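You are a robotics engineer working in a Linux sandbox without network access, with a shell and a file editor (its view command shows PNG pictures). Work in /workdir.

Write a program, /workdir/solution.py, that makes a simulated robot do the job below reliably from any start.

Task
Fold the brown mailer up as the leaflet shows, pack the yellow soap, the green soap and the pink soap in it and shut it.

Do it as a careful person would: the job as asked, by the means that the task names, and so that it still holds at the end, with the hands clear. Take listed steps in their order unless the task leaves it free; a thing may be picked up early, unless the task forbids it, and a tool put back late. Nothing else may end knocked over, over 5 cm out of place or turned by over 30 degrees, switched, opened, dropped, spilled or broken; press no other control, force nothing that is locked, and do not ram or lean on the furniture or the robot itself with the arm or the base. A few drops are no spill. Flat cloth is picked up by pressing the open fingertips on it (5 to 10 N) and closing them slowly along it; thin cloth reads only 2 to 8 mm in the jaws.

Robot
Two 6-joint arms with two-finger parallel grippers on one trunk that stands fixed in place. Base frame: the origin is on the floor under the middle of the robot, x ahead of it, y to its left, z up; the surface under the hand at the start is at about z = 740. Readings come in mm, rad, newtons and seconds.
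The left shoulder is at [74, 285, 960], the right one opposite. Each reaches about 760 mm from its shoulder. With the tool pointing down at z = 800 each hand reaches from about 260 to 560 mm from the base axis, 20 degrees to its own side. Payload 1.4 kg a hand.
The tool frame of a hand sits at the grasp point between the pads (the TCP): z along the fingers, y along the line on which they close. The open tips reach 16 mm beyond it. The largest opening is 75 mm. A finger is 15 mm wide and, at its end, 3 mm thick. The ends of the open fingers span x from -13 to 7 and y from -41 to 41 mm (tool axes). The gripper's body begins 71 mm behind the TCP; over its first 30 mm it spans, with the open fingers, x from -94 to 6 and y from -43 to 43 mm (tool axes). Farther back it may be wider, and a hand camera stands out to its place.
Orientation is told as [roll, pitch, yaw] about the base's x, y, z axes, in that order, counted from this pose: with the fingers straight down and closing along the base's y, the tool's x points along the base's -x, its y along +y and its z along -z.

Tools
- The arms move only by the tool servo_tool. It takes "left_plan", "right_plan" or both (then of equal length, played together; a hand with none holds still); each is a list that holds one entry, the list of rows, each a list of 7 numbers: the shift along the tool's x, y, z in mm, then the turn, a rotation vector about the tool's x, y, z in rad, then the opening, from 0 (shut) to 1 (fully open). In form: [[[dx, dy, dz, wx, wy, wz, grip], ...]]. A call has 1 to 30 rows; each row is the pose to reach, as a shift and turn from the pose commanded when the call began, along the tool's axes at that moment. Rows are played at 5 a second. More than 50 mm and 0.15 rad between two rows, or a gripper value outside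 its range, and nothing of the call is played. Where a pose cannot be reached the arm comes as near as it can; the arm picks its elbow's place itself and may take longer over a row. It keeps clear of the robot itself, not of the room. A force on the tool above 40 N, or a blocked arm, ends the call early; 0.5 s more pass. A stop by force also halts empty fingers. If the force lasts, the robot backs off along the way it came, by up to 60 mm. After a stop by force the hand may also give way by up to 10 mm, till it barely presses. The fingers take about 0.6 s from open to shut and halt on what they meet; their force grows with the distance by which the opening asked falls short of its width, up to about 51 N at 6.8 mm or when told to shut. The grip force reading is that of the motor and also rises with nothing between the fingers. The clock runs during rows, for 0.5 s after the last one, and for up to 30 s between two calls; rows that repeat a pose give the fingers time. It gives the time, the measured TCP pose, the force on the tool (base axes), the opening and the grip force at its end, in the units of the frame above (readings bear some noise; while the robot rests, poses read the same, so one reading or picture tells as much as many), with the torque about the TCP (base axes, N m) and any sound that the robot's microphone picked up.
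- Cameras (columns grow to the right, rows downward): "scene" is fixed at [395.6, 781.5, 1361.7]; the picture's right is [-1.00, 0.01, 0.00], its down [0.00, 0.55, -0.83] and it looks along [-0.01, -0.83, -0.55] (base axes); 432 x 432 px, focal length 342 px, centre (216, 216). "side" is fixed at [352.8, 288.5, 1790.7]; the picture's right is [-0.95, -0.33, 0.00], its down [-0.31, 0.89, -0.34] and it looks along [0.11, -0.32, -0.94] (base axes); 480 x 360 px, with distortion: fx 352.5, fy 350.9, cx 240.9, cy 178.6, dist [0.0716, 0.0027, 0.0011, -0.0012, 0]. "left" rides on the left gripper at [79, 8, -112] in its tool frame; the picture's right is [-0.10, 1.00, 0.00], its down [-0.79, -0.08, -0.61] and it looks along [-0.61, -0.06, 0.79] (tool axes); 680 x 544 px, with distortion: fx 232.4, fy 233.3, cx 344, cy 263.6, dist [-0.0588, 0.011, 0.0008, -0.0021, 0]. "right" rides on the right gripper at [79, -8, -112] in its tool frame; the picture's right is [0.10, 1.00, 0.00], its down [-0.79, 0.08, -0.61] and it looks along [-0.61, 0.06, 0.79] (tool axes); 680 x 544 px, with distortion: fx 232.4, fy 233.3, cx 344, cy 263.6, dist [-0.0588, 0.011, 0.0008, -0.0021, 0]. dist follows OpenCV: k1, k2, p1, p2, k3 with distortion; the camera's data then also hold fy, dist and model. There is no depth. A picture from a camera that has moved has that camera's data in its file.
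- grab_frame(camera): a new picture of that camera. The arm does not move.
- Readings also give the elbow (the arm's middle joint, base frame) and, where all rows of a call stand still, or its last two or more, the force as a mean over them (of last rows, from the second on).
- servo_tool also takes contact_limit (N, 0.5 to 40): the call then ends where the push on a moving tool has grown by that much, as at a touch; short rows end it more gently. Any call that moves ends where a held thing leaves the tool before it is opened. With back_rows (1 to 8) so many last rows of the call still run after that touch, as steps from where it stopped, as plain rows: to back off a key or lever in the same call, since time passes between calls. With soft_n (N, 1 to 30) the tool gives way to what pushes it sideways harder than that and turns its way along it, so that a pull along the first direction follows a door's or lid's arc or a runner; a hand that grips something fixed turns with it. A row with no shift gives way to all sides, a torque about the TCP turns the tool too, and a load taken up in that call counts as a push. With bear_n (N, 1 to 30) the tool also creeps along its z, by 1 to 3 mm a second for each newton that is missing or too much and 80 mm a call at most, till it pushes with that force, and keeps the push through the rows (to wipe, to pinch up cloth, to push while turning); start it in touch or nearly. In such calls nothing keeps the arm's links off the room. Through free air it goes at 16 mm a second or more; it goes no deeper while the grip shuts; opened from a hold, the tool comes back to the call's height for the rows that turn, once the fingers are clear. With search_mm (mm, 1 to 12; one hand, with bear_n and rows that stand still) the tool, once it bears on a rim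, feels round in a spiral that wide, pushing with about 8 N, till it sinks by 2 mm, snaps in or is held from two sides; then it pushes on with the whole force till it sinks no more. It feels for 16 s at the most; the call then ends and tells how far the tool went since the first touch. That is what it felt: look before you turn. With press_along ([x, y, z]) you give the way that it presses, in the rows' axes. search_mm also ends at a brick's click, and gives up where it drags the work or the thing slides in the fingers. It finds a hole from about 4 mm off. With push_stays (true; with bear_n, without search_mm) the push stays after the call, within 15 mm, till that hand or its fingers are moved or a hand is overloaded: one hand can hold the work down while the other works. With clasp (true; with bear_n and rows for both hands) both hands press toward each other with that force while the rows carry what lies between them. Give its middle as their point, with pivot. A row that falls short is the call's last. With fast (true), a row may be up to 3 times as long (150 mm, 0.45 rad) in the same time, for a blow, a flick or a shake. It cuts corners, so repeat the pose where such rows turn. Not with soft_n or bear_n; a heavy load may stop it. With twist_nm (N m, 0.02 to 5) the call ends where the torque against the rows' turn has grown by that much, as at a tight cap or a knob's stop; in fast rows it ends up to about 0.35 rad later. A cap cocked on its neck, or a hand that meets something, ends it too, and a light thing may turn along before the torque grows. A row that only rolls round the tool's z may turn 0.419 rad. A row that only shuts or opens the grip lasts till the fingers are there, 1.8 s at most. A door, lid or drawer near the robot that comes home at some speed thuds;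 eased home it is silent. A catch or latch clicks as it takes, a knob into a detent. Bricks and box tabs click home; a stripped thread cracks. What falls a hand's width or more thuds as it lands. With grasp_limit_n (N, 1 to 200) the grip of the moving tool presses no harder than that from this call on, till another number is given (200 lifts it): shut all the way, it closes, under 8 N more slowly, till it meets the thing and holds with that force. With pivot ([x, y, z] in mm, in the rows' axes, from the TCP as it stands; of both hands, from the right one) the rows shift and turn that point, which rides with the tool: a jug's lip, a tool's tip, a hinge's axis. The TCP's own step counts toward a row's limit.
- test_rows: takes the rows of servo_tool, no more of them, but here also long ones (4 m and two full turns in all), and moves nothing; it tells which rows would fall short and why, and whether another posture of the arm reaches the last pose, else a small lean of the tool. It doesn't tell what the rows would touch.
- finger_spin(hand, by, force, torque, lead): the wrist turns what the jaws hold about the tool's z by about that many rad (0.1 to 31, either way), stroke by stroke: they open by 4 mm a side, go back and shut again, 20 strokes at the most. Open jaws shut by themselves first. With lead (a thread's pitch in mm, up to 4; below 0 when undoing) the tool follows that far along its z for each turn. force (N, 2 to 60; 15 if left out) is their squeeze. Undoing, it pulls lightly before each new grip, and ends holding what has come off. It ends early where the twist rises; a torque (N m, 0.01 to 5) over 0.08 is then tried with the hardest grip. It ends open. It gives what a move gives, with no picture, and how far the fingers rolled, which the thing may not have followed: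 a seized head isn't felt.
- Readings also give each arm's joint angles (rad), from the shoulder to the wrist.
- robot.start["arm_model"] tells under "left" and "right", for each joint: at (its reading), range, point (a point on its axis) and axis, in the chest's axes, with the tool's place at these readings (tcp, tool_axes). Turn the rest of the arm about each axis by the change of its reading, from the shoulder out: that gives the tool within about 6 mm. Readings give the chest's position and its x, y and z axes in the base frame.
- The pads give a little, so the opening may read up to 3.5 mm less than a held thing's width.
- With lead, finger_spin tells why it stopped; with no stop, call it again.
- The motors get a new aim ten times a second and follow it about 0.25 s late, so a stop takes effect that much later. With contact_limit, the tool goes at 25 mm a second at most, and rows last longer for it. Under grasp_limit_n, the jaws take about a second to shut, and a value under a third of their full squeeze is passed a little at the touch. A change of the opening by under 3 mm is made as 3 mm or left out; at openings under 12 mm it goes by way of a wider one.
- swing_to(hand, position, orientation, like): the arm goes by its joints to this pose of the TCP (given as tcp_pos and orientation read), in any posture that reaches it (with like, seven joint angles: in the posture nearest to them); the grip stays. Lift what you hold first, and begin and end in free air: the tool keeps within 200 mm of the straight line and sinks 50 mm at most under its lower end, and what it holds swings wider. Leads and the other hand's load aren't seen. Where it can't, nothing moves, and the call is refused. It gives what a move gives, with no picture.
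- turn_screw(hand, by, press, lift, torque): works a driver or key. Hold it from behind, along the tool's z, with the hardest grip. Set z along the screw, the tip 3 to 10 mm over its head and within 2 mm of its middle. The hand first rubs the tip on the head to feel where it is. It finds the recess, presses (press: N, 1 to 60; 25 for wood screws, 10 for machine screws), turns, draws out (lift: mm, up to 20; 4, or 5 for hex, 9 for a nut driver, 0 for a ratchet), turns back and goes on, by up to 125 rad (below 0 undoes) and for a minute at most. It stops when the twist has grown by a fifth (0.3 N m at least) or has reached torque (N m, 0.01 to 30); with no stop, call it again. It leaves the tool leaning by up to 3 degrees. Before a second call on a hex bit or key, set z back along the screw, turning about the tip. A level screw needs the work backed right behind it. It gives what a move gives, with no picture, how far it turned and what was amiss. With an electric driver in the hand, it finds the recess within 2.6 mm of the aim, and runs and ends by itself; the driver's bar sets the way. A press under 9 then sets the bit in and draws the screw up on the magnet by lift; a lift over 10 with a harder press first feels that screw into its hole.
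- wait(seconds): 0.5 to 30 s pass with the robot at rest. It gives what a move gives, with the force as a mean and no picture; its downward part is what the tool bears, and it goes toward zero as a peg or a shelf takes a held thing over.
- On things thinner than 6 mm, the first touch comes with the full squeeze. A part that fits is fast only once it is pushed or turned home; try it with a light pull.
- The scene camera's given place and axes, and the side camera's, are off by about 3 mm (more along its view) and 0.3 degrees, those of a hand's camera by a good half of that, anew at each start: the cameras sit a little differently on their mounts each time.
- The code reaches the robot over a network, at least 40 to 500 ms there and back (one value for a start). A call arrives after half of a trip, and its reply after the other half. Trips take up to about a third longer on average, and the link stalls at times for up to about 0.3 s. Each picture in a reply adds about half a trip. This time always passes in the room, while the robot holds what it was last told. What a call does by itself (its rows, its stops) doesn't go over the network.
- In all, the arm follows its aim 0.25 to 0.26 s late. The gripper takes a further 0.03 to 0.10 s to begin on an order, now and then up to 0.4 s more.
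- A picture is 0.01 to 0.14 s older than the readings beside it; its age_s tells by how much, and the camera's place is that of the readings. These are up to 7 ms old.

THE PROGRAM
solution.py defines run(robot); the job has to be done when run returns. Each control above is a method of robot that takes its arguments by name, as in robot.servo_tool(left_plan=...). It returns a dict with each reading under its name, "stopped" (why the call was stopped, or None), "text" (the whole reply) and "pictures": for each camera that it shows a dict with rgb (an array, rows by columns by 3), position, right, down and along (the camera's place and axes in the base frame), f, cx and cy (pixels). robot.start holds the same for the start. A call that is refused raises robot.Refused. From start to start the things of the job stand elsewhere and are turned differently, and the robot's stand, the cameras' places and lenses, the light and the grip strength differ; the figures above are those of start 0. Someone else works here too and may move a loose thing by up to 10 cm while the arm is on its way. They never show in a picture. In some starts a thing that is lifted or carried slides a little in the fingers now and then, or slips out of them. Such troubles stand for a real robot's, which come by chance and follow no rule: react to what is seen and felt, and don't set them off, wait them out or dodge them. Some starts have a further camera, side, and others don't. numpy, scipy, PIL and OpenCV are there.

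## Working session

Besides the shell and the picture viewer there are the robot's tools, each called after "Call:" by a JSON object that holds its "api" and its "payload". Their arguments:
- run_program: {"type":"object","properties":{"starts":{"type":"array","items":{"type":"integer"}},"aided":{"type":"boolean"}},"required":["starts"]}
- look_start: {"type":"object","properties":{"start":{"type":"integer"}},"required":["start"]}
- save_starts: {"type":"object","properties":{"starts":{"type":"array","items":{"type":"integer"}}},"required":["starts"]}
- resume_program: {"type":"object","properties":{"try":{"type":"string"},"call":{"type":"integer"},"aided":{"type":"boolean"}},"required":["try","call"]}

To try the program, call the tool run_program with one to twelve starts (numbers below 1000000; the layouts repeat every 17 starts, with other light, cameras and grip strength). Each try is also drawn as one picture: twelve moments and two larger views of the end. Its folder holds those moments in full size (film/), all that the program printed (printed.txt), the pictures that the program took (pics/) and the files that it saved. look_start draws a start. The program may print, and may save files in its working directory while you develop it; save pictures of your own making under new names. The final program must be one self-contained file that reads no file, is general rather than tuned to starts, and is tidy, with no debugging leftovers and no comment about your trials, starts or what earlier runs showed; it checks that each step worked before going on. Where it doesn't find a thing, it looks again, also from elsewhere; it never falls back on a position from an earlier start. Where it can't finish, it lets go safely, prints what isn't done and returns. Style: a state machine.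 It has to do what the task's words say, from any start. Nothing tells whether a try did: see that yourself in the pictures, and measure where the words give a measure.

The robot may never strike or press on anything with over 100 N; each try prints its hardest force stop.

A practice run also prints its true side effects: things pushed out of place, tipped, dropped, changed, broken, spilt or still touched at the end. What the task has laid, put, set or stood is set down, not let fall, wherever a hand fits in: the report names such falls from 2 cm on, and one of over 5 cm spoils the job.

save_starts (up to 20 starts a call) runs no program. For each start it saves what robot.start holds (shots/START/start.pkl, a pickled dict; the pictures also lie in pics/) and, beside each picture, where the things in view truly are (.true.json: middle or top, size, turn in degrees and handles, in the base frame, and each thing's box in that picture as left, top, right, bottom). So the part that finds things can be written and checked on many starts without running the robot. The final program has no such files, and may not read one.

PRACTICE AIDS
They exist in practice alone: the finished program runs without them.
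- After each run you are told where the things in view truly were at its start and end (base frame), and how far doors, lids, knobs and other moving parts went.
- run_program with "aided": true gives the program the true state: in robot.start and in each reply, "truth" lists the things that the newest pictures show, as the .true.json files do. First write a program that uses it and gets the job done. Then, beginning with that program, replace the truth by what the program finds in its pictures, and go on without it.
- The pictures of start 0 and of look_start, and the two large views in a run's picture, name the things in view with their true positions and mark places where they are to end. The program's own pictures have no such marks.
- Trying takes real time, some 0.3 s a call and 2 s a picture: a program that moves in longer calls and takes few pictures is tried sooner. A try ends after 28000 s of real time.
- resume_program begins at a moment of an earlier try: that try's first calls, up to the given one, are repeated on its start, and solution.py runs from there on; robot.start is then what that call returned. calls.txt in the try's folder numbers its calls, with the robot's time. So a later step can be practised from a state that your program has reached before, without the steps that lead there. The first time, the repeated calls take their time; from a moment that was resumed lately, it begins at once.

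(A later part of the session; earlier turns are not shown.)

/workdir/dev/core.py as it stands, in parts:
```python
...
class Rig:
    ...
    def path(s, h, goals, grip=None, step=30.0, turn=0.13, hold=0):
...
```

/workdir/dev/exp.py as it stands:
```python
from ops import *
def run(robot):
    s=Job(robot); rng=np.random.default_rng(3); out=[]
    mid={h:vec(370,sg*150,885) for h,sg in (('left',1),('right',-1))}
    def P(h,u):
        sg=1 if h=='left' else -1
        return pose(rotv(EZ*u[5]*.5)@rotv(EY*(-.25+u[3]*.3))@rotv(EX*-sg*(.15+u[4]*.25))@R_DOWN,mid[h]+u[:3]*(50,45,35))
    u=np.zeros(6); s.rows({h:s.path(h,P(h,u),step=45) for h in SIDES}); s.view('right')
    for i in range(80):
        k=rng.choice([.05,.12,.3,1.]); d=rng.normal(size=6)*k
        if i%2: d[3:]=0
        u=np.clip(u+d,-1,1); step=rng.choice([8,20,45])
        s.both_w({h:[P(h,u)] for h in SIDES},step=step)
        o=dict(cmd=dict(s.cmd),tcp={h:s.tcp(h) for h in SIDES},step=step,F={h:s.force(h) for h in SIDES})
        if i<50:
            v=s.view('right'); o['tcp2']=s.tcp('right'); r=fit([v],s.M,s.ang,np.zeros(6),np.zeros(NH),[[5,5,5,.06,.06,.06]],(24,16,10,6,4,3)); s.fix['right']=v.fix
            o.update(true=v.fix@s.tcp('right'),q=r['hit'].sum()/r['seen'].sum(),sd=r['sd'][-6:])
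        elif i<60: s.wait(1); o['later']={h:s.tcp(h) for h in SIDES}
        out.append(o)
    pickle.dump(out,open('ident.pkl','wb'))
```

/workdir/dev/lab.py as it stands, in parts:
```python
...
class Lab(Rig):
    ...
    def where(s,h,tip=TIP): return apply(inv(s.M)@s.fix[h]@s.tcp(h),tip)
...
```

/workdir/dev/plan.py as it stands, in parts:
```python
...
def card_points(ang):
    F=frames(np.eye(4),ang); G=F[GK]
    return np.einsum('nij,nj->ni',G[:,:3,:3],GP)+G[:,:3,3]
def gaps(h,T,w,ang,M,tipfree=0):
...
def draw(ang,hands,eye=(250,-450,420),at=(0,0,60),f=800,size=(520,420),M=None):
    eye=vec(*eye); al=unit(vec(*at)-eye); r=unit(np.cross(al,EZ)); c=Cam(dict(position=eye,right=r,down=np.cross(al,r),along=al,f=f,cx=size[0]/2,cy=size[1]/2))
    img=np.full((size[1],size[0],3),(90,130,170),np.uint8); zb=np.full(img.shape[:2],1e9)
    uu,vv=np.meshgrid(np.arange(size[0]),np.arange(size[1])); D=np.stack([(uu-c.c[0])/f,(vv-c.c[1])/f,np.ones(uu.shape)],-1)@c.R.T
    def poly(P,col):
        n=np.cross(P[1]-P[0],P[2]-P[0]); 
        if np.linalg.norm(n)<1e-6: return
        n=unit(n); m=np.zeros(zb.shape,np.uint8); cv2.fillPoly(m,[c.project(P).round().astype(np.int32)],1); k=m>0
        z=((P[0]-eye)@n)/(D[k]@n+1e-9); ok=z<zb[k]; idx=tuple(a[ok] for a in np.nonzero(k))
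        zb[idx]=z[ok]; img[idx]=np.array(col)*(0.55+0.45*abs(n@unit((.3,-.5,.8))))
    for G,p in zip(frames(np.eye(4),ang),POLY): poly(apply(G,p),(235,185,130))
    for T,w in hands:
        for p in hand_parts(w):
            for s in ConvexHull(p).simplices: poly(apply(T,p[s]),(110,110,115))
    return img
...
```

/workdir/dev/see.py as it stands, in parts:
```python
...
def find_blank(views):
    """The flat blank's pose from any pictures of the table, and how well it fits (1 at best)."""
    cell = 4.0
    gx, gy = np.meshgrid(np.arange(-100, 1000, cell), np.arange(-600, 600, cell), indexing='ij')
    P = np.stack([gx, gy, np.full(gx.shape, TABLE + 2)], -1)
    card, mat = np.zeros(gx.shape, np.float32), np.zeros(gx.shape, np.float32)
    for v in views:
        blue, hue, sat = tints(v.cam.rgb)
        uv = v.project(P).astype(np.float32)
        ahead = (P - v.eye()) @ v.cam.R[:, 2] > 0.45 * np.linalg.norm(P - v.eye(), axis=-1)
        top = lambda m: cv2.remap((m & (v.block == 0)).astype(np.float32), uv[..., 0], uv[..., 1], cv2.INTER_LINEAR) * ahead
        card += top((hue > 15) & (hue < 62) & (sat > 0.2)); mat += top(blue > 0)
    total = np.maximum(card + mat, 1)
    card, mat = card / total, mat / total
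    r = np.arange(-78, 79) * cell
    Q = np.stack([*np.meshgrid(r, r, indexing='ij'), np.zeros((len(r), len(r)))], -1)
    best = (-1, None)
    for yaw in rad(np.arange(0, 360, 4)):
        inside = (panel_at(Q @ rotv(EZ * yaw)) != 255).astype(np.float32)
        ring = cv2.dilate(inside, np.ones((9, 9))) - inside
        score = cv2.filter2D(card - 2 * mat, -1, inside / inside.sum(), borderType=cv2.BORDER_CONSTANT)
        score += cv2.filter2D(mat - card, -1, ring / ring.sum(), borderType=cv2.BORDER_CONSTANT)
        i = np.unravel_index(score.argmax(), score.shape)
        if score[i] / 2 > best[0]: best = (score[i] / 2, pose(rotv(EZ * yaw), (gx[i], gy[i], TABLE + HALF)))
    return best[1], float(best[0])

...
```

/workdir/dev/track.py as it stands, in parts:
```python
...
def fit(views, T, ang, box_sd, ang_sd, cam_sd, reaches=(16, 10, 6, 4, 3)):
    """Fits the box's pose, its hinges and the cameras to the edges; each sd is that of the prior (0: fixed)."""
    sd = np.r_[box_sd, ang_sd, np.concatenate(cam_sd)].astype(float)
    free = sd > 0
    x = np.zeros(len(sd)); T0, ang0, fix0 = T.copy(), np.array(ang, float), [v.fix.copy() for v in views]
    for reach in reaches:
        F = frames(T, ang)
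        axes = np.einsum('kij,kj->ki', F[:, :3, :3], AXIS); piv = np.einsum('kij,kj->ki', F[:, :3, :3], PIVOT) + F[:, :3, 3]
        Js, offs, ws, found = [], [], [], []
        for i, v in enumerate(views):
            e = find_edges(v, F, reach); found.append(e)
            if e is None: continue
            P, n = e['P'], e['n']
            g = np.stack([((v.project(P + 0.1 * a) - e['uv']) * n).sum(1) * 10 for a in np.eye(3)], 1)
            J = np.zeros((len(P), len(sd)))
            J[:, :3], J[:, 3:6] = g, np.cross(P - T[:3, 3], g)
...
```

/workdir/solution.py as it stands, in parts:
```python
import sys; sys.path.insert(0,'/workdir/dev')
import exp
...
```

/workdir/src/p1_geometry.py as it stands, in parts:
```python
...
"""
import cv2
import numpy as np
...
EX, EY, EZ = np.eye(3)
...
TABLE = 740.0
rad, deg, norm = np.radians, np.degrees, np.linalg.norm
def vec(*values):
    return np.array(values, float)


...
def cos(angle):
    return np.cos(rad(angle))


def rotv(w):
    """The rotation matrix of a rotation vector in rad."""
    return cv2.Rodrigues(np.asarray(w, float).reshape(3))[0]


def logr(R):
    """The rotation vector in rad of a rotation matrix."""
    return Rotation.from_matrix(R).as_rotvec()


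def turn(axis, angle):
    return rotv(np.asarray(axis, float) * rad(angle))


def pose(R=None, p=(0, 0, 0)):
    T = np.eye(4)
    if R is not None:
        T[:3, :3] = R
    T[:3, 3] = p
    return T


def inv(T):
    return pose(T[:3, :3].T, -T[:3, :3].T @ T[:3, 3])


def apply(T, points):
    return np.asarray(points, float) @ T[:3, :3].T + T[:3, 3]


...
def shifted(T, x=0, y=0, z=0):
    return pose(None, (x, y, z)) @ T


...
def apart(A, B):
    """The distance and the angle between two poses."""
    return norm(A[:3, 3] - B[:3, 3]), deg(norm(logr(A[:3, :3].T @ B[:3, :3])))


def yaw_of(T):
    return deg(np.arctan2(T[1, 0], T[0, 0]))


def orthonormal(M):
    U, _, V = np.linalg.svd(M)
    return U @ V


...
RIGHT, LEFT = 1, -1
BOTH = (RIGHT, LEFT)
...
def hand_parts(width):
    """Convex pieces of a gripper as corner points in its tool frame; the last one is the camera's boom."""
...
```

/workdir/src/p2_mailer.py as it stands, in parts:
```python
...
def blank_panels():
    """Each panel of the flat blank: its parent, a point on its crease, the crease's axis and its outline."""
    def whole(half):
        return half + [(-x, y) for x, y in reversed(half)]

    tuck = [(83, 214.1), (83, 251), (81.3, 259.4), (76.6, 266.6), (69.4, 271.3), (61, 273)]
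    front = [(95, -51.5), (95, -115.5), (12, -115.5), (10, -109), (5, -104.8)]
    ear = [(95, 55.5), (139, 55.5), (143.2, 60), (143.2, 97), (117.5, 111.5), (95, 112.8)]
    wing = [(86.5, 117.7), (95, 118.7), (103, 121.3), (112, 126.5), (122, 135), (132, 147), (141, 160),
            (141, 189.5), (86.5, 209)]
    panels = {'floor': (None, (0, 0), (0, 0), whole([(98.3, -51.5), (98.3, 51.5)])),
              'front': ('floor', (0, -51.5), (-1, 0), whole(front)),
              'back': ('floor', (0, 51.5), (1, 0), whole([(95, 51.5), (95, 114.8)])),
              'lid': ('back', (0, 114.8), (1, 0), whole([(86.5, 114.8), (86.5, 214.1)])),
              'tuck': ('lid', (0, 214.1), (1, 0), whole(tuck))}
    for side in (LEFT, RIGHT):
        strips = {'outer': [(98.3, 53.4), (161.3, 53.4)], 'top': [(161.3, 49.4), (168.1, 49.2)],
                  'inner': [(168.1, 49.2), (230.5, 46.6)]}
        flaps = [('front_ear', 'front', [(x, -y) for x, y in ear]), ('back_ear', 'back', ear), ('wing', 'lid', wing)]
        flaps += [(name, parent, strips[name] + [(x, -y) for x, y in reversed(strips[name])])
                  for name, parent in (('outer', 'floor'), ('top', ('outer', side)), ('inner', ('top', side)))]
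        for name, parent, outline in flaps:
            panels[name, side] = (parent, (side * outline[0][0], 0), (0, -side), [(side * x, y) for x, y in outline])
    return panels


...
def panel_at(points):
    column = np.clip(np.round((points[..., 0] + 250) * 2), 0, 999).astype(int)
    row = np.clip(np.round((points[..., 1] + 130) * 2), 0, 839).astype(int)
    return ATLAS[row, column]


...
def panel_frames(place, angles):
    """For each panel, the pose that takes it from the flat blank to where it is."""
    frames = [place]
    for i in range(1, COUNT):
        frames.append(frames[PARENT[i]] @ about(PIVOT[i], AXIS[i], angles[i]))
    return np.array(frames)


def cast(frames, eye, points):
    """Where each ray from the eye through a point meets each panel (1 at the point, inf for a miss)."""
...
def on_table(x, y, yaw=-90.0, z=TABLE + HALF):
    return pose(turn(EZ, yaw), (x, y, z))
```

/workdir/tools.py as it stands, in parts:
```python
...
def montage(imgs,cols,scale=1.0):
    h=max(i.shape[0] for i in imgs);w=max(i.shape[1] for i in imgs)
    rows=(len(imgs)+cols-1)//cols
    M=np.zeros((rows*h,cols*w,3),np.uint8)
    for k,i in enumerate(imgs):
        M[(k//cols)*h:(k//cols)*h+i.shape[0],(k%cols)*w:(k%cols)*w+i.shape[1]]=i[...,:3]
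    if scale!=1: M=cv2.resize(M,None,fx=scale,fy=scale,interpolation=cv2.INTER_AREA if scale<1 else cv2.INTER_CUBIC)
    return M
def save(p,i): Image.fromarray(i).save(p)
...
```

View /workdir/tmp/m.png

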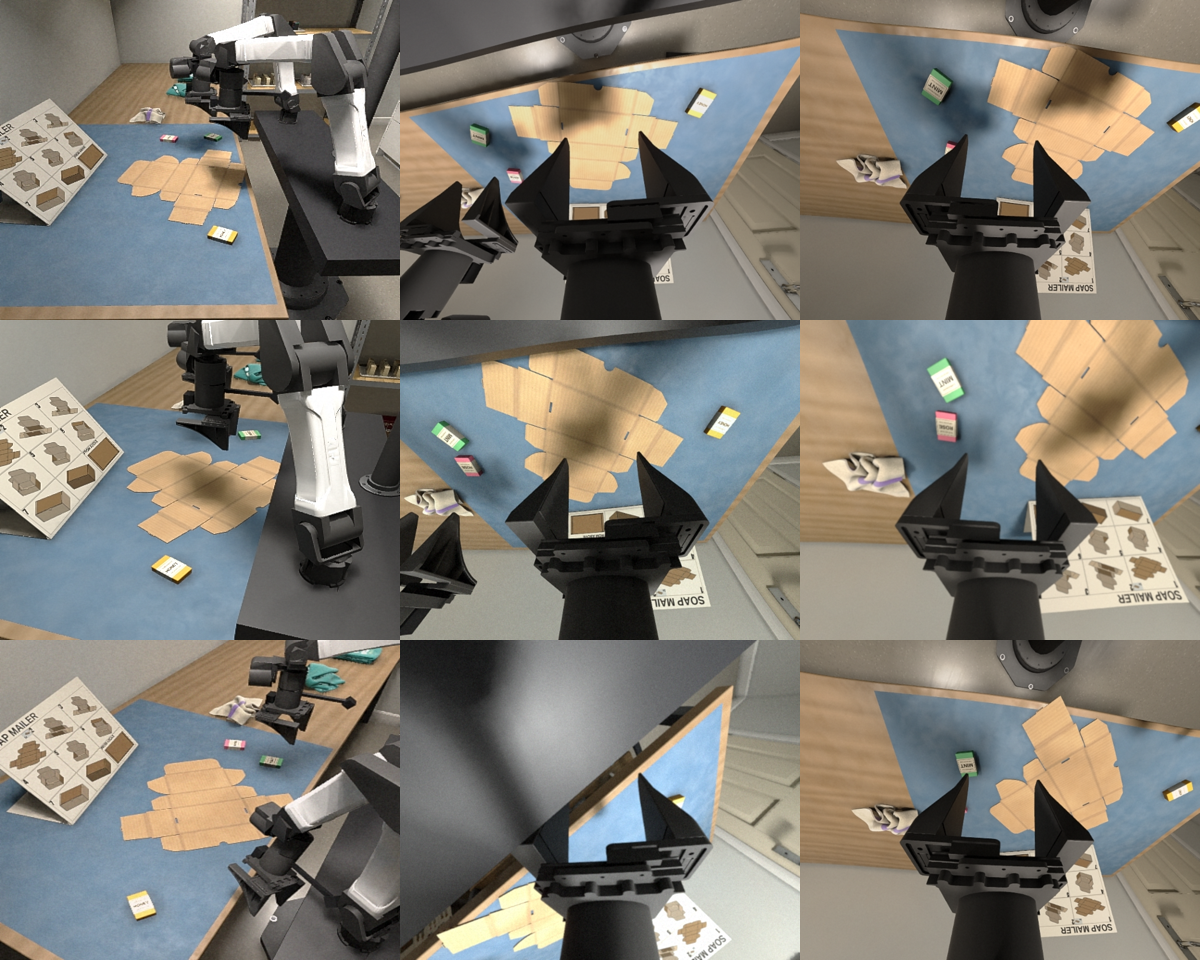

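```bash
cd /workdir; cat > src/p3_sight.py <<'EOF'
# ---------------------------------------------------------------------------------------- pictures

SOAP_SIZE = vec(42, 64, 17)
SOAP_CORNERS = np.array([(x, y, z) for x in (-0.5, 0.5) for y in (-0.5, 0.5) for z in (0, 1)]) * SOAP_SIZE
SOAP_HUES = {'yellow': (34, 75), 'green': (95, 172), 'pink': (305, 368)}


class View:
    """A picture and its camera. `place` is the camera's pose, and `side` names the hand that carries it."""

    def __init__(self, picture, side=None):
        self.side = side
        self.place = pose(orthonormal(np.array([picture[k] for k in ('right', 'down', 'along')]).T), picture['position'])
        self.focal = vec(picture['f'], picture.get('fy', picture['f']))
        self.centre = vec(picture['cx'], picture['cy'])
        self.lens = np.array(picture.get('dist', np.zeros(5)), float)
        self.colour = cv2.GaussianBlur(picture['rgb'].astype(np.float32), (0, 0), 0.6)
        self.hidden = np.zeros(self.colour.shape[:2], np.uint8)
        red, green, blue = np.moveaxis(self.colour, 2, 0)
        self.hue, saturation, value = np.moveaxis(cv2.cvtColor(self.colour / 255, cv2.COLOR_RGB2HSV), 2, 0)
        self.saturation = saturation * (value > 0.1)
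        total = red + blue + 12
        self.mat = (blue - red > 0.07 * total) & (green - blue < 0.03 * total)
        self.card = (self.hue > 15) & (self.hue < 62) & (self.saturation > 0.2)

    @property
    def eye(self):
        return self.place[:3, 3]

    def depth(self, points):
        return (points - self.eye) @ self.place[:3, 2]

    def project(self, points):
        seen = (points - self.eye) @ self.place[:3, :3]
        x, y = np.moveaxis(seen[..., :2] / np.maximum(seen[..., 2:], 1e-3), -1, 0)
        k1, k2, p1, p2, k3 = self.lens
        r2 = np.minimum(x * x + y * y, 9)
        k = 1 + r2 * (k1 + r2 * (k2 + r2 * k3))
        bent = [x * k + 2 * p1 * x * y + p2 * (r2 + 2 * x * x), y * k + p1 * (r2 + 2 * y * y) + 2 * p2 * x * y]
        return np.stack(bent, -1) * self.focal + self.centre

    def flatten(self, pixels):
        """Pixels as points of the plane one unit in front of the camera."""
        matrix = np.array([(self.focal[0], 0, self.centre[0]), (0, self.focal[1], self.centre[1]), (0, 0, 1)])
        pixels = np.asarray(pixels, float).reshape(-1, 1, 2)
        return cv2.undistortPointsIter(pixels, matrix, self.lens, None, None, (3, 20, 1e-6)).reshape(-1, 2)

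    def on_plane(self, pixels, height):
        rays = np.insert(self.flatten(pixels), 2, 1, axis=1) @ self.place[:3, :3].T
        return self.eye + rays * ((height - self.eye[2]) / np.minimum(rays[:, 2:], -0.01))

    def hide(self, solids):
        """Marks what these convex solids cover as not seen."""
        layer = np.zeros_like(self.hidden)
        for corners in solids:
            corners = corners[self.depth(corners) > 5]
            if len(corners) > 2:
                pixels = np.clip(self.project(corners), -2000, 3000).astype(np.int32)
                cv2.fillConvexPoly(layer, cv2.convexHull(pixels), 1)
        self.hidden |= cv2.dilate(layer, np.ones((5, 5), np.uint8))
        self.mat &= self.hidden == 0
        self.card &= self.hidden == 0

    def gradient(self, points, normals):
        """How far each point's image moves along its normal for a millimetre along each axis."""
        moved = self.project(points + 0.1 * np.eye(3)[:, None]) - self.project(points)
        return 10 * (moved * normals).sum(2).T

    def normals(self, points, along, out):
        """Where edges lie in the picture, their normals there (toward `out`), and the pixels to a millimetre."""
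        pixels = self.project(points)
        tangent = self.project(points + along) - pixels
        scale = norm(tangent, axis=1)
        normals = tangent[:, ::-1] * (1, -1) / np.maximum(scale, 1e-6)[:, None]
        return pixels, normals * np.sign(dots(self.project(points + 0.2 * out) - pixels, normals))[:, None], scale


def dots(a, b):
    return (a * b).sum(-1)


def sample(image, pixels, outside=0):
    pixels = pixels.astype(np.float32)
    return cv2.remap(image, pixels[..., 0], pixels[..., 1], cv2.INTER_LINEAR, borderValue=outside)


def nominal_mount(side):
    axes = [(0.0977 * side, -0.787, -0.6092), (0.9952, 0.0771 * side, 0.0598 * side), (0, -0.6122, 0.7907)]
    return pose(orthonormal(np.array(axes)), (79, -8 * side, -112))


def find_mount(view, width):
    """The hand camera's pose on its gripper, from the outline of the open fingers; and the share of that seen."""
    outer_z, inner_z = np.arange(12, -45, -4.0), np.arange(10, -22, -4.0)
    outer_y = np.interp(-outer_z, (-12, 8, 12, 44), (2.88, 6.45, 7.25, 20.66))
    inner_x = (-9.2, -12.9, -16.3, -19.1, -21.7, -24.1, -26.5, -29.4)
    edges = []
    for s in (-1, 1):
        y = s * width / 2 - 0.2
        edges += [((6.8, y + s * thick, z), (0, s * slope, 1), (0, s, 0))
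                  for z, thick, slope in zip(outer_z, outer_y, np.gradient(outer_y, outer_z))]
        edges += [((x, y, z), (0.8, 0, 1), -EX) for x, z in zip(inner_x, inner_z)]
        edges += [((6.3, y + s * 1.1, 15.4), EY, EZ)] * 2
    points, along, out = np.moveaxis(np.array(edges, float), 1, 0)
    view.place, shift = nominal_mount(view.side), np.zeros(3)
    for reach in (7, 4, 2):
        pixels, normals, _ = view.normals(points, along / 2, out)
        steps = np.arange(-reach - 2, reach + 2.01, 0.1)
        light = sample(view.colour.sum(2), pixels[:, None] + normals[:, None] * steps[:, None])
        rise = gaussian_filter1d(light, 6, axis=1, order=1)[:, 20:-20] * 10
        offset, clarity = steps[20:-20][rise.argmax(1)], np.clip(rise.max(1) / 40, 0, 1) ** 2
        J, change = -view.gradient(points, normals), np.zeros(3)
        for softness in (3, 2, 1, 0.5, 0.5):
            weight = clarity / (1 + ((offset - J @ change) / softness) ** 2)
            change = np.linalg.solve(J.T * weight @ J + 0.02 * np.eye(3), J.T @ (weight * offset) - 0.02 * shift)
        shift += change
        view.place = shifted(view.place, *change)
    return view.place, weight.mean()


def find_blank(views):
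    """The flat blank's pose from any pictures of the table, and how well it fits (1 at best)."""
    cell = 4.0
    grid = np.stack(np.meshgrid(np.arange(-100, 1000, cell), np.arange(-600, 600, cell), [TABLE + 2], indexing='ij'), -1)[:, :, 0]
    card, mat = np.zeros((2, *grid.shape[:2]), np.float32)
    for view in views:
        pixels, ahead = view.project(grid), view.depth(grid) > 0.45 * norm(grid - view.eye, axis=-1)
        card += sample(view.card.astype(np.float32), pixels) * ahead
        mat += sample(view.mat.astype(np.float32), pixels) * ahead
    card, mat = (card, mat) / np.maximum(card + mat, 1)
    span = np.arange(-78, 79) * cell
    stencil = np.stack(np.meshgrid(span, span, [0], indexing='ij'), -1)[:, :, 0]
    found = []
    for yaw in range(-180, 180, 4):
        inside = (panel_at(stencil @ turn(EZ, yaw)) != 255).astype(np.float32)
        ring = cv2.dilate(inside, np.ones((9, 9))) - inside
        score = cv2.filter2D(card - 2 * mat, -1, inside / inside.sum(), borderType=cv2.BORDER_CONSTANT)
        score += cv2.filter2D(mat - card, -1, ring / ring.sum(), borderType=cv2.BORDER_CONSTANT)
        best = np.unravel_index(score.argmax(), score.shape)
        found.append((on_table(*grid[best][:2], yaw), score[best] / 2))
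    return max(found, key=lambda item: item[1])


def fit_soap(view, outline):
    """The soap's pose (origin under its middle) that fits these outline pixels, and the misfit in mm."""
    flat, on_top = view.flatten(outline), view.on_plane(outline, TABLE + 10)
    middle = (on_top.max(0) + on_top.min(0)) / 2
    distance, to_camera = norm(middle - view.eye), inv(view.place)

    def place(x):
        return pose(rotv(vec(x[4], x[5], 0) * 0.02) @ rotv(EZ * x[2]), (x[0], x[1], TABLE + 6 * x[3]))

    def misfit(x):
        corners = apply(to_camera @ place(x), SOAP_CORNERS)
        sides = ConvexHull(corners[:, :2] / corners[:, 2:]).equations
        return np.r_[(flat @ sides[:, :2].T + sides[:, 2]).max(1) * distance, x[3:] * (2 if view.side else 40)]

    fits = [least_squares(misfit, [*middle[:2], yaw, 0, 0, 0], loss='soft_l1', max_nfev=25,
                          x_scale=(1, 1, 0.03, 0.2, 0.5, 0.5)) for yaw in (0, 1.05, 2.1)]
    best = min(fits, key=lambda fit: fit.cost)
    soap = place(best.x)
    return soap if soap[0, 1] > 0 else soap @ pose(turn(EZ, 180)), np.percentile(np.abs(best.fun[:-3]), 80)


def find_soaps(view, names):
    """Those of the named soaps that lie free on the mat, each with its pose (y pointing away) and misfit."""
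    things = cv2.morphologyEx((~view.mat & (view.hidden == 0)).astype(np.uint8), cv2.MORPH_OPEN, np.ones((3, 3)))
    count, labels, stats, centres = cv2.connectedComponentsWithStats(things, connectivity=4)
    unseen = cv2.dilate(np.pad(view.hidden[1:-1, 1:-1], 1, constant_values=1), np.ones((5, 5)))
    found = {}
    for i in range(1, count):
        size, depth = stats[i, 4], view.depth(view.on_plane(centres[i], TABLE + 10))[0]
        if size < 30 or not 900 < size * (depth / view.focal[0]) ** 2 < 9000:
            continue
        blob = labels == i
        hues = view.hue[blob & (view.saturation > 0.3)]
        share = {name: ((hues - low) % 360 < high - low).sum() / size for name, (low, high) in SOAP_HUES.items()}
        name = max(share, key=lambda n: share[n] * (0.3 if n == 'yellow' else 1))
        rim = max(cv2.findContours(blob.astype(np.uint8), cv2.RETR_EXTERNAL, cv2.CHAIN_APPROX_NONE)[0], key=len)[:, 0]
        free = rim[unseen[rim[:, 1], rim[:, 0]] == 0]
        if name in names and share[name] > 0.1 and len(free) > 0.6 * len(rim):
            soap, misfit = fit_soap(view, free[::max(1, len(free) // 80)])
            if misfit < min(1.5 + depth / 250, found.get(name, (None, np.inf))[1]):
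                found[name] = soap, misfit
    return found


# ------------------------------------------------------------------------------ following the mailer

Edges = namedtuple('Edges', 'panel point pixel normal offset weight')


def visible_rim(view, frames):
    """The mailer's edges that a camera should see: cut edges, and creases that are bent.

    Returns their panels, places, pixels, normals and scales, whether card lies beyond them, and
    whether the picture is sure to get darker across them.
    """
    own, other = frames[RIM_PANEL], frames[RIM_NEXT]
    point = np.einsum('nij,nj->ni', own[:, :3, :3], RIM_POINT) + own[:, :3, 3]
    out, onward = (np.einsum('nij,nj->ni', frame[:, :3, :3], RIM_OUT) for frame in (own, other))
    along, distance = np.cross(own[:, :3, 2], out), norm(view.eye - point, axis=1)
    sight = (view.eye - point) / distance[:, None]
    facing, other_facing = dots(own[:, :3, 2], sight), dots(other[:, :3, 2], sight)
    face, other_face = own[:, :3, 2] * np.sign(facing)[:, None], other[:, :3, 2] * np.sign(other_facing)[:, None]
    crease, bend = RIM_NEXT != RIM_PANEL, dots(out, onward)
    outline = crease & (facing * other_facing < 0)
    in_front = outline & (dots(onward, face) > 0)  # the panel beyond the crease hides this one
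    face[in_front], facing[in_front], out[in_front] = other_face[in_front], other_facing[in_front], -onward[in_front]
    both_seen = crease & ~outline
    mitre = (face + other_face) / np.clip(1 + dots(face, other_face), 0.6, 2)[:, None]
    point = point + HALF * np.where(both_seen[:, None], mitre, face)

    def hits(points):
        t = cast(frames, view.eye, points)
        t[RIM_PANEL, np.arange(len(points))] = t[RIM_NEXT, np.arange(len(points))] = np.inf
        return t.min(0)

    pixel, normal, scale = view.normals(point, along, out)
    good = (hits(point) > 1 - 1 / distance) & (np.abs(facing) > 0.12) & (scale > 0.12)
    good &= (view.depth(point) > 0.4 * distance) & (pixel > 3).all(1) & (pixel + 4 < view.hidden.shape[::-1]).all(1)
    good &= ~crease | (outline & (bend < cos(12))) | ((bend < cos(30)) & (np.abs(other_facing) > 0.2))
    on_card = np.isfinite(hits(point + 5 * out)) | both_seen | ((RIM_PANEL == 0) & ~crease)
    cut_shows = ~crease & (dots(out, sight) * view.focal[0] / distance * 2 * HALF > 0.8)
    return [a[good] for a in (RIM_PANEL, point, pixel, normal, scale, on_card, cut_shows)]


def find_edges(view, frames, reach):
    """For each visible edge of the model, the four likeliest edges of the picture within `reach` pixels."""
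    panel, point, pixel, normal, scale, on_card, cut_shows = visible_rim(view, frames)
    if not len(panel):
        return Edges(panel, point, pixel, normal, np.zeros((0, 4)), np.zeros((0, 4)))
    steps = np.arange(-reach - 4, reach + 4.01, 0.5)
    line = pixel[:, None] + normal[:, None] * steps[:, None]
    aside = (normal[:, ::-1] * (-1, 1) * np.clip(scale, 0.6, 2)[:, None])[:, None]
    colour = sum(sample(view.colour, line + k * aside) for k in (-1, 0, 1)) / 3
    red, blue = colour[..., 0], colour[..., 2]
    warmth = (red - blue) / (red + blue + 20)
    level = np.maximum(red[:, 3:-13], red[:, 13:-3]) + 25
    drop = -2 * gaussian_filter1d(red - 0.35 * blue, 1.2, axis=1, order=1)[:, 8:-8] / level
    to_mat = np.clip((0.02 - np.minimum(warmth[:, 13:-3], warmth[:, 16:])) / 0.08, 0, 1)
    score = np.where(on_card[:, None], np.where(cut_shows[:, None], drop, 0.7 * np.abs(drop)), drop * (0.4 + 1.6 * to_mat))
    score = score * np.clip((warmth[:, 3:-13] - 0.03) / 0.08, 0, 1)
    free = cv2.dilate(sample(view.hidden, line, 1), np.ones((1, 9)))[:, 8:-8] == 0
    peak = np.zeros_like(free)
    peak[:, 1:-1] = (score[:, 1:-1] >= score[:, :-2]) & (score[:, 1:-1] > score[:, 2:])
    score = np.sqrt(np.clip(score / 0.15, 0, 1)) * (free & peak & (score > 0.02))
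    best, seen = np.argsort(-score, axis=1)[:, :4], free[:, free.shape[1] // 2]
    return Edges(*(a[seen] for a in (panel, point, pixel, normal, steps[8:-8][best], np.take_along_axis(score, best, 1))))


def cover(view, frames):
    """The areas in square mm of card and of mat in the picture where the model has card."""
    mask = np.zeros(view.hidden[::4, ::4].shape, np.uint8)
    for frame, outline in zip(frames, OUTLINE):
        corners = apply(frame, outline)
        corners = corners[view.depth(corners) > 0.3 * norm(corners - view.eye, axis=1)]
        if len(corners) > 2:
            cv2.fillPoly(mask, [np.round(view.project(corners) * 4).astype(np.int32)], 1, shift=4)
    mask = cv2.erode(mask, np.ones((2, 2))) > 0
    cell = (4 * norm(frames[0, :3, 3] - view.eye) / view.focal[0]) ** 2
    return view.card[::4, ::4][mask].sum() * cell, view.mat[::4, ::4][mask].sum() * cell


class Model:
    """What is known of the mailer and of the hands' true places, with its covariance.

    The state holds the mailer's place and its turn about x, y and z, the creases' angles, and for each
    hand two errors of its readings (a shift and a turn in the tool's frame): one that stays, and one
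    that comes and goes as the arm moves.
    """

    CREASES = slice(6, 6 + COUNT)
    STEADY = {RIGHT: np.arange(6) + 6 + COUNT, LEFT: np.arange(6) + 12 + COUNT}
    PASSING = {RIGHT: np.arange(6) + 18 + COUNT, LEFT: np.arange(6) + 24 + COUNT}
    STEADY_SD, PASSING_SD = vec(5, 5, 5, 3.5, 3.5, 3.5), vec(3, 3, 3, 1.2, 1.2, 1.2)

    def __init__(self, place):
        self.state = np.zeros(30 + COUNT)
        self.spread = np.diag(np.r_[np.ones(6 + COUNT), [*self.STEADY_SD] * 2, [*self.PASSING_SD] * 2] ** 2)
        self.spread[6, 6] = 1e-6
        self.agreement = 0.0
        self.put(place, 5, 2)

    def copy(self):
        return copy.deepcopy(self)

    @property
    def place(self):
        return pose(rotv(rad(vec(*self.state[3:5], 0))) @ turn(EZ, self.state[5]), self.state[:3])

    @property
    def frames(self):
        return panel_frames(self.place, self.state[self.CREASES])

    def angle(self, name):
        return self.state[6 + INDEX[name]]

    def doubt(self, name):
        return np.sqrt(self.spread[6 + INDEX[name], 6 + INDEX[name]])

    def error(self, side):
        """The tool's true pose in the frame of its pose as read."""
        error = self.state[self.STEADY[side]] + self.state[self.PASSING[side]]
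        return pose(rotv(rad(error[3:])), error[:3])

    def reset(self, index, value, sd):
        self.state[index], self.spread[index], self.spread[:, index] = value, 0, 0
        self.spread[index, index] = np.square(sd)

    def expect(self, name, angle, sd=6):
        self.reset(6 + INDEX[name], angle, sd)

    def put(self, place, shift_sd, turn_sd):
        self.reset([0, 1, 5], (*place[:2, 3], yaw_of(place)), (shift_sd, shift_sd, turn_sd))

    def hand_moved(self, side, amount):
        """The passing error fades, and a new one takes its place; `amount` is about 1 for a long move."""
        index, kept = self.PASSING[side], np.exp(-amount)
        self.state[index] *= kept
        self.spread[index] *= kept
        self.spread[:, index] *= kept
        self.spread[index, index] += (1 - kept ** 2) * self.PASSING_SD ** 2

    def loosen(self, slid, tipped):
        """Allows for what may have happened since the last look: a slide in mm, and a tilt in degrees."""
        index = [0, 1, 5]
        self.spread[index, index] += vec(slid, slid, 0.4 * slid) ** 2
        self.reset([2, 3, 4], (TABLE + HALF, 0, 0), (1.2 * tipped, tipped, tipped))
        index = np.arange(7, 6 + COUNT)
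        self.spread[index, index] += np.clip(36 - self.spread[index, index], 0, 2.25)
        for side in BOTH:
            self.hand_moved(side, 0.02)

    def aim(self, view):
        """Puts a hand's camera where the model has it."""
        view.place = view.reading @ self.error(view.side) @ view.mount

    def jacobian(self, view, frames, edges):
        """How the edges move across the picture, in pixels for a unit of each part of the state."""
        pull, J = view.gradient(edges.point, edges.normal), np.zeros((len(edges.point), len(self.state)))
        axes = np.einsum('kij,kj->ki', frames[:, :3, :3], AXIS)
        pivots = np.einsum('kij,kj->ki', frames[:, :3, :3], PIVOT) + frames[:, :3, 3]
        hand = view.reading @ self.error(view.side)
        J[:, :3], J[:, 3:6] = pull, rad(np.cross(edges.point - self.state[:3], pull))
        J[:, self.CREASES] = rad(dots(np.cross(edges.point[:, None] - pivots, pull[:, None]), axes)) * MOVES[edges.panel]
        J[:, self.STEADY[view.side]] = J[:, self.PASSING[view.side]] = -np.hstack(
            [pull @ view.reading[:3, :3], rad(np.cross(edges.point - hand[:3, 3], pull)) @ hand[:3, :3]])
        return J

    def fitted(self, views, reaches, start=None):
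        """The model after these pictures: fitted to their edges from `start`, within ever fewer pixels."""
        new, certainty = self.copy(), np.linalg.inv(self.spread)
        new.state = (self.state if start is None else start).copy()
        for reach in reaches:
            frames, rows = new.frames, []
            for view in views:
                new.aim(view)
                edges = find_edges(view, frames, reach)
                rows.append((new.jacobian(view, frames, edges), edges.offset, edges.weight))
            J, offset, weight = (np.vstack(part) for part in zip(*rows))
            change = np.zeros(len(self.state))
            for width in np.geomspace(0.7 * reach, max(0.8, 0.2 * reach), 6):
                likeness = weight * np.exp(-0.5 * ((offset - (J @ change)[:, None]) / width) ** 2)
                share = weight * likeness / (likeness.sum(1, keepdims=True) + 0.15) / max(4, width ** 2)
                new.spread = np.linalg.inv(J.T * share.sum(1) @ J + certainty)
                change = new.spread @ (J.T @ dots(share, offset) + certainty @ (self.state - new.state))
            new.state += change
        new.judge(views)
        strain = new.state - self.state
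        new.score -= 0.5 * strain @ certainty @ strain
        return new

    def judge(self, views):
        """Scores the model against pictures, by its edges and by the card and the mat under its outline."""
        frames, self.found, self.sought, card, mat = self.frames, np.zeros(COUNT), np.zeros(COUNT), 0, 0
        for view in views:
            self.aim(view)
            edges = find_edges(view, frames, 3)
            np.add.at(self.found, edges.panel, (edges.weight * (np.abs(edges.offset) <= 1.5)).max(1, initial=0))
            np.add.at(self.sought, edges.panel, 1)
            card, mat = np.add(cover(view, frames), (card, mat))
        self.score = self.found.sum() - 0.35 * self.sought.sum() + (card - 2 * mat) / 400
        self.agreement = self.found.sum() / (self.sought.sum() + 10) - 2 * mat / (card + mat + 1)

    def updated(self, views):
        """The best fit to these pictures, trying each doubtful crease at several angles."""
        best = self.fitted(views, (24, 16, 10, 6, 4, 3) if self.spread[0, 0] > 50 or not self.agreement else (14, 9, 5, 3))
        for name, i in INDEX.items():
            if self.doubt(name) > 8:
                step = 6 if name in ('back', 'lid') else 14
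                for angle in self.angle(name) + np.arange(-2.2, 2.2, step / self.doubt(name)) * self.doubt(name):
                    if -30 < angle < 175 and abs(angle - best.angle(name)) > step / 2:
                        start = best.state.copy()
                        start[6 + i] = angle
                        best = max(best, self.fitted(views, (10, 6, 3), start), key=lambda model: model.score)
        return best

    def searched(self, views):
        """The best fit to these pictures if the mailer may have been moved by as much as 12 cm."""
        for view in views:
            self.aim(view)
        frames, centre = inv(self.place) @ self.frames, self.state[[0, 1, 5]]

        def covered(spot):
            return sum(np.dot(cover(view, on_table(*spot) @ frames), (1, -1)) for view in views)

        spots = [centre + (x, y, yaw) for x in range(-120, 121, 30) for y in range(-120, 121, 30) for yaw in (-24, 0, 24)]
        fits = []
        for spot in sorted(spots, key=covered)[-3:]:
            for size in (1, 1, 0.5, 0.5, 0.25, 0.25):
                spot = max([spot, *(spot + size * np.vstack([np.eye(3), -np.eye(3)]) * (16, 16, 9))], key=covered)
            moved = self.copy()
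            moved.put(on_table(*spot), 10, 5)
            fits.append(moved.updated(views))
        return max(fits, key=lambda model: model.score)


EOF
sed -i 's/^import cv2$/import copy\nfrom collections import namedtuple\n\nimport cv2/' src/p1_geometry.py
cat > build.sh <<'EOF'
#!/bin/bash
# joins the parts; "final" writes the self-contained solution.py, anything else keeps the development stub
cd /workdir; cat src/p[0-9]*.py > dev/prog.py
if [ "$1" = final ]; then cp dev/prog.py solution.py; else cp dev/stub.py solution.py; fi
EOF
chmod +x build.sh; cp solution.py dev/stub.py; cat solution.py; ./build.sh
cat > dev/u1.py <<'EOF'
import sys,pickle,glob,time; sys.path[:0]=['/workdir/dev','/workdir']
import numpy as np, core, model as old, prog as P, tools
from prog import *
np.set_printoptions(precision=1,suppress=True,linewidth=200)
OLD={'fear':'front_ear','bear':'back_ear'}
def key(n): return n if n in INDEX else (OLD.get(n[:-1],n[:-1]),1 if n[-1]=='R' else -1)
def short(k): return k if isinstance(k,str) else k[0].replace('ront_','').replace('ack_','')+'LR'[k[1]>0]
def load(f):
    d=pickle.load(open(f,'rb')); c=d['cam']; side=1 if d['h']=='right' else -1
    v=View(dict(rgb=c.rgb,position=c.p,right=c.R[:,0],down=c.R[:,1],along=c.R[:,2],f=c.f[0],fy=c.f[1],cx=c.c[0],cy=c.c[1],dist=c.dist),side)
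    v.reading,w,fix=d['hands'][d['h']]; v.mount=inv(v.reading)@v.place
    v.hide([apply(v.reading,p) for p in hand_parts(w)[:-1]])
    m=Model(d['M']); m.agreement=1
    for n,a in zip(old.NAMES,d['ang']): m.state[6+INDEX[key(n)]]=deg(a)
    E=inv(v.reading)@fix@v.reading; m.state[m.STEADY[side]]=np.r_[E[:3,3],deg(logr(E[:3,:3]))]
    m.reset(m.STEADY[side],m.state[m.STEADY[side]],.5); m.loosen(0,.5); m.aim(v)
    T,w,fix=d['hands']['left' if side>0 else 'right']; v.hide([apply(fix@T,p) for p in hand_parts(w)])
    return v,m,d
def overlay(v,m):
    m.aim(v); im=np.clip(v.colour,0,255).astype(np.uint8); e=find_edges(v,m.frames,3)
    for p,g in zip(e.pixel,(e.weight*(abs(e.offset)<=1.5)).max(1,initial=0)): cv2.circle(im,tuple(np.round(p).astype(int).tolist()),1,(0,255,0) if g>.3 else (255,0,0),-1)
    return im
def rel(m,v): return inv(m.place)@v.reading@m.error(v.side)
FILES=[f for r in (35,36,37,49,54,55,56,59,62,66,69,70,75,76,77,78) for f in sorted(glob.glob(f'/workdir/runs/{r:03d}_start0/d*.pkl'))]
if __name__=='__main__':
    rng=np.random.default_rng(0); out=[]; t=time.time()
    for f in FILES:
        v,m,d=load(f); tr=m.copy(); p=m.copy()
        p.state[[0,1,5]]+=rng.normal(size=3)*(5,5,2); p.state[p.PASSING[v.side]]+=rng.normal(size=6)*(2,2,2,.8,.8,.8)
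        for n in list(INDEX)[1:]: p.expect(n,m.angle(n)+rng.normal()*2,3)
        r=p.updated([v]); a,b=apart(rel(r,v),rel(tr,v)); da=(r.state-tr.state)[r.CREASES]; sd=np.sqrt(np.diag(r.spread))[r.CREASES]
        bad=' '.join(f'{short(n)}:{x:.0f}/{s:.1f}' for n,x,s in zip(INDEX,da,sd) if abs(x)>max(4,2.5*s))
        out.append((a,b,r.agreement))
        if a>3 or b>1.5 or bad or r.agreement<.5: print(f[14:17],f[-7:-4],d['tag'],d['h'][0],f"tilt{d['truth'].get('brown mailer',{}).get('tilt')} {a:.1f} {b:.1f} ag {r.agreement:.2f} n{r.sought.sum():.0f}",bad)
    print(np.percentile(out,[10,50,90],axis=0),(time.time()-t)/len(out))
EOF
python3 dev/u1.py
```

```text
import sys; sys.path.insert(0,'/workdir/dev')
import exp
def run(robot): exp.run(robot)Traceback (most recent call last):
  File "/workdir/dev/u1.py", line 28, in <module>
    v,m,d=load(f); tr=m.copy(); p=m.copy()
          ~~~~^^^
  File "/workdir/dev/u1.py", line 14, in load
    for n,a in zip(old.NAMES,d['ang']): m.state[6+INDEX[key(n)]]=deg(a)
                                                  ~~~~~^^^^^^^^
KeyError: ('bas', -1)
```

```bash
cd /workdir; sed -i "s/^def key(n): return n if n in INDEX else/def key(n): return 'floor' if n=='base' else n if n in INDEX else/" dev/u1.py; python3 dev/u1.py
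```

```text
035 d09 pried r tilt0 0.4 0.2 ag 0.85 n234 fearL:-6/1.7
035 d13 near r tilt0 1.3 0.4 ag 0.70 n248 front:7/0.9
035 d14 pinned r tilt0 5.9 1.0 ag 0.53 n272 
054 d01 turned r tilt0 1.8 1.6 ag 0.32 n189 
054 d06 44 r tilt0 1.1 0.5 ag 0.44 n164 
055 d11 off l tilt0 2.0 0.7 ag 0.67 n378 fearR:-5/1.8
056 d02 held l tilt0 2.2 0.6 ag 0.48 n200 
056 d06 down l tilt0 0.1 0.3 ag 0.46 n203 
056 d09 flat r tilt0 1.9 0.7 ag 0.67 n465 bearL:-8/1.3
059 d00 back l tilt1 6.7 1.2 ag 0.29 n278 
059 d04 down l tilt0 1.6 0.3 ag 0.50 n249 
059 d05 under r tilt0 4.5 1.9 ag 0.39 n417 front:7/1.4 outerL:-4/1.5
059 d09 back l tilt0 1.2 0.4 ag 0.50 n228 
059 d10 half r tilt0 3.8 0.9 ag 0.48 n315 
059 d12 nearly r tilt0 4.5 0.9 ag 0.49 n144 
059 d13 squeezed r tilt0 3.7 1.6 ag 0.59 n107 
062 d00 clicked r tilt0 7.5 1.8 ag 0.60 n99 
062 d01 holds r tilt0 6.5 2.2 ag 0.56 n94 
062 d06 down r tilt3 10.9 0.8 ag 0.49 n158 
062 d07 under l tilt3 4.4 0.2 ag 0.46 n348 
062 d08 60 l tilt2 4.6 1.6 ag 0.48 n413 
062 d09 80 l tilt1 4.5 0.5 ag 0.54 n440 
062 d10 flat l tilt1 3.4 1.0 ag 0.59 n372 
062 d11 half l tilt1 6.8 1.7 ag 0.44 n269 outerR:-4/1.2
062 d12 down l tilt0 3.9 1.3 ag 0.52 n168 
062 d13 nearly l tilt0 1.9 4.6 ag 0.24 n159 outerL:6/1.1
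062 d15 clicked l tilt0 3.6 0.9 ag 0.47 n108 
062 d16 holds l tilt0 5.6 2.3 ag 0.34 n112 
066 d02 down l tilt2 3.3 0.8 ag 0.52 n298 
066 d05 over r tilt0 3.4 1.7 ag 0.59 n489 
066 d06 down r tilt0 2.2 1.2 ag 0.45 n270 
066 d07 up r tilt0 3.7 1.4 ag 0.64 n454 
066 d10 down r tilt0 2.4 1.4 ag 0.40 n239 
066 d13 above l tilt0 1.0 0.8 ag 0.55 n416 fearL:-5/1.9
066 d14 holds l tilt1 7.0 2.0 ag 0.43 n227 
066 d15 beside r tilt1 6.0 1.4 ag 0.26 n339 back:5/1.6 outerR:5/0.9
066 d16 gripped r tilt1 12.1 1.0 ag 0.36 n242 
069 d03 down l tilt2 2.3 1.6 ag 0.43 n225 
069 d07 over r tilt0 4.1 2.0 ag 0.52 n476 
069 d08 down r tilt0 4.0 1.8 ag 0.50 n227 innerR:9/1.9
069 d09 up r tilt0 3.9 1.2 ag 0.64 n440 
069 d12 over r tilt0 1.7 1.1 ag 0.46 n483 front:15/1.1
069 d13 down r tilt0 1.6 0.4 ag 0.38 n266 
069 d14 up r tilt0 3.5 1.0 ag 0.62 n468 
070 d00 beside r tilt0 7.8 1.2 ag 0.49 n403 
070 d01 beside l tilt0 4.3 0.7 ag 0.52 n318 
070 d02 gripped r tilt0 4.4 1.0 ag 0.48 n383 
070 d03 gripped l tilt0 4.1 1.3 ag 0.53 n297 
070 d04 55 r tilt1 6.0 1.6 ag 0.49 n474 outerL:10/1.1
070 d05 55 l tilt1 4.4 1.2 ag 0.43 n397 fearL:-7/1.0
070 d06 120 r tilt0 9.0 1.5 ag 0.18 n226 
070 d07 120 l tilt2 7.7 3.1 ag 0.44 n290 fearL:6/1.0 bearL:6/1.2 outerL:-7/0.7
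070 d08 off r tilt0 6.7 1.2 ag 0.54 n536 outerL:5/1.0
070 d09 beside r tilt0 2.5 1.1 ag 0.49 n356 outerL:7/1.5
070 d10 gripped r tilt0 2.0 1.2 ag 0.47 n280 outerR:8/0.5
070 d11 turned r tilt20 6.8 3.7 ag -0.13 n197 
070 d12 off r tilt0 3.1 1.8 ag 0.47 n530 outerL:6/1.2 fearR:-7/1.2 wingR:-4/0.9 outerR:7/0.6
070 d13 off l tilt0 3.3 0.8 ag 0.50 n568 bearL:-5/1.4 outerR:4/1.0
070 d15 beside r tilt0 20.2 3.8 ag 0.34 n527 outerR:12/1.5
070 d16 beside l tilt0 1.8 0.2 ag 0.45 n546 fearL:-6/1.2
070 d17 in r tilt0 13.1 2.0 ag 0.42 n554 front:7/0.8 back:5/1.0
070 d18 in l tilt0 2.2 0.6 ag 0.49 n496 
070 d20 40 l tilt0 5.9 1.9 ag 0.47 n569 fearL:-8/0.9 outerR:5/1.2 innerR:6/2.1
070 d22 60 r tilt0 3.5 0.7 ag 0.55 n397 bearR:-7/1.4
070 d23 60 l tilt0 2.3 0.6 ag 0.56 n413 bearL:-7/0.8
070 d24 off r tilt0 7.1 1.0 ag 0.56 n618 outerL:6/1.1
075 d00 beside r tilt0 7.3 2.2 ag 0.56 n506 
075 d01 beside l tilt0 3.3 0.9 ag 0.45 n547 fearL:-5/1.4 bearL:-6/1.3
075 d02 in r tilt0 1.9 1.1 ag 0.49 n526 bearR:-5/1.1
075 d03 in l tilt0 1.8 0.6 ag 0.54 n448 front:-5/0.6
075 d04 42 r tilt0 3.1 1.6 ag 0.46 n537 
075 d05 42 l tilt0 3.4 0.9 ag 0.46 n498 back:6/1.3
075 d06 above r tilt0 2.2 1.8 ag 0.63 n210 
075 d07 [124.  53.  51.  63.] r tilt0 7.2 2.0 ag 0.36 n162 
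075 d08 [112  30  39  38] r tilt0 3.2 0.8 ag 0.62 n137 
075 d09 [100  22  28  27] r tilt0 7.7 4.9 ag 0.18 n116 
075 d10 [93 18 24 20] r tilt7 6.4 4.1 ag 0.42 n160 
075 d11 [92 13 23 14] r tilt25 13.1 3.0 ag 0.48 n180 front:-5/1.2 lid:4/1.7 tuck:-6/1.0
076 d00 above r tilt0 9.3 2.5 ag 0.44 n322 lid:-9/1.0 fearR:5/1.7 bearR:6/1.8 wingR:-9/0.8 outerR:4/0.4
076 d01 holds r tilt0 3.4 0.8 ag 0.55 n341 bearR:6/1.1 outerR:8/0.3
076 d03 off r tilt0 13.7 2.1 ag 0.35 n230 
076 d04 above l tilt0 2.7 2.3 ag 0.64 n157 
076 d05 behind l tilt0 5.8 0.5 ag 0.12 n109 
076 d06 above r tilt0 0.9 1.2 ag 0.79 n181 wingR:4/0.8
076 d10 46,103 r tilt0 2.2 1.7 ag 0.78 n239 
076 d11 46,112 r tilt0 6.1 0.7 ag 0.80 n230 outerR:5/0.3
076 d12 50,114 r tilt0 5.7 1.2 ag 0.53 n324 bearR:6/1.5 wingR:5/1.1 outerR:5/0.4
076 d13 56,113 r tilt0 3.8 1.0 ag 0.74 n223 
076 d15 left l tilt0 9.2 1.3 ag 0.36 n95 wingL:5/0.5
076 d16 off r tilt0 10.0 1.1 ag 0.48 n331 
076 d18 above r tilt15 10.7 1.9 ag 0.30 n195 
076 d19 down r tilt11 5.4 3.3 ag -0.07 n137 
076 d20 off r tilt7 12.4 3.5 ag 0.42 n96 lid:-6/1.5
076 d21 later r tilt6 4.4 1.6 ag 0.18 n60 
077 d00 above l tilt0 7.5 3.0 ag 0.51 n230 outerL:-6/0.5
077 d01 behind l tilt0 4.8 0.9 ag 0.15 n111 
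077 d03 47,66 r tilt0 8.4 0.6 ag 0.17 n212 
077 d04 49,82 r tilt0 7.6 2.6 ag 0.23 n198 back:-5/0.9
077 d05 50,98 r tilt0 4.1 1.8 ag 0.45 n251 lid:5/0.7
077 d06 50,110 r tilt0 6.4 3.0 ag 0.41 n211 
077 d07 (89, 21) r tilt0 2.7 1.9 ag 0.58 n172 wingR:4/0.6
077 d09 (93, 9) r tilt0 8.9 2.6 ag 0.33 n241 
077 d11 (120, 10) r tilt0 5.7 2.8 ag 0.47 n221 
078 d00 in r tilt0 10.2 3.4 ag 0.44 n241 front:-7/0.4
078 d01 off r tilt0 3.8 0.7 ag 0.72 n233 
078 d02 later r tilt0 10.9 1.0 ag 0.48 n192 
078 d03 above r tilt0 2.3 1.5 ag 0.72 n171 
078 d04 down r tilt0 1.8 0.7 ag 0.45 n196 
078 d05 off r tilt0 2.4 1.7 ag 0.84 n205 
[[0.5 0.2 0.4]
 [2.2 0.8 0.6]
 [7.4 2.  0.9]] 0.03959740483483603
```

```bash
cd /workdir; cat > dev/u2.py <<'EOF'
from u1 import *
ims=[]
for a in sys.argv[1:]:
    r,k=a.split(':'); v,m,d=load(f'/workdir/runs/{int(r):03d}_start0/d{int(k):02d}.pkl')
    p=m.copy(); p.state[[0,1,5]]+=0; p.put(m.place,5,2)
    r=p.updated([v]); r.aim(v); z=2
    im=cv2.resize(np.clip(v.colour,0,255).astype(np.uint8),None,fx=z,fy=z,interpolation=cv2.INTER_CUBIC); e=find_edges(v,r.frames,3)
    for p_,g in zip(e.pixel,(e.weight*(abs(e.offset)<=1.5)).max(1,initial=0)): cv2.circle(im,tuple(np.round((p_+.5)*z-.5).astype(int).tolist()),1,(0,255,0) if g>.3 else (255,0,0),-1)
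    c=np.clip((np.median(e.pixel,0)*z).astype(int),(380,300),(680*z-380,544*z-300)); ims.append(im[c[1]-300:c[1]+300,c[0]-380:c[0]+380])
    print(a,apart(rel(r,v),rel(m,v)),r.agreement)
tools.save('/workdir/tmp/m.png',tools.montage(ims,2))
EOF
python3 dev/u2.py 70:15 70:12 76:0 77:3
```

```text
70:15 (np.float64(7.651941460224996), np.float64(2.152818274792476)) 0.5285377590200736
70:12 (np.float64(6.461443488024636), np.float64(2.283560918175006)) 0.5387383053581362
76:0 (np.float64(1.342046359774778), np.float64(1.0277179014463742)) 0.641137995900774
77:3 (np.float64(4.520869135040442), np.float64(2.507263128251579)) 0.5633762196717991
```

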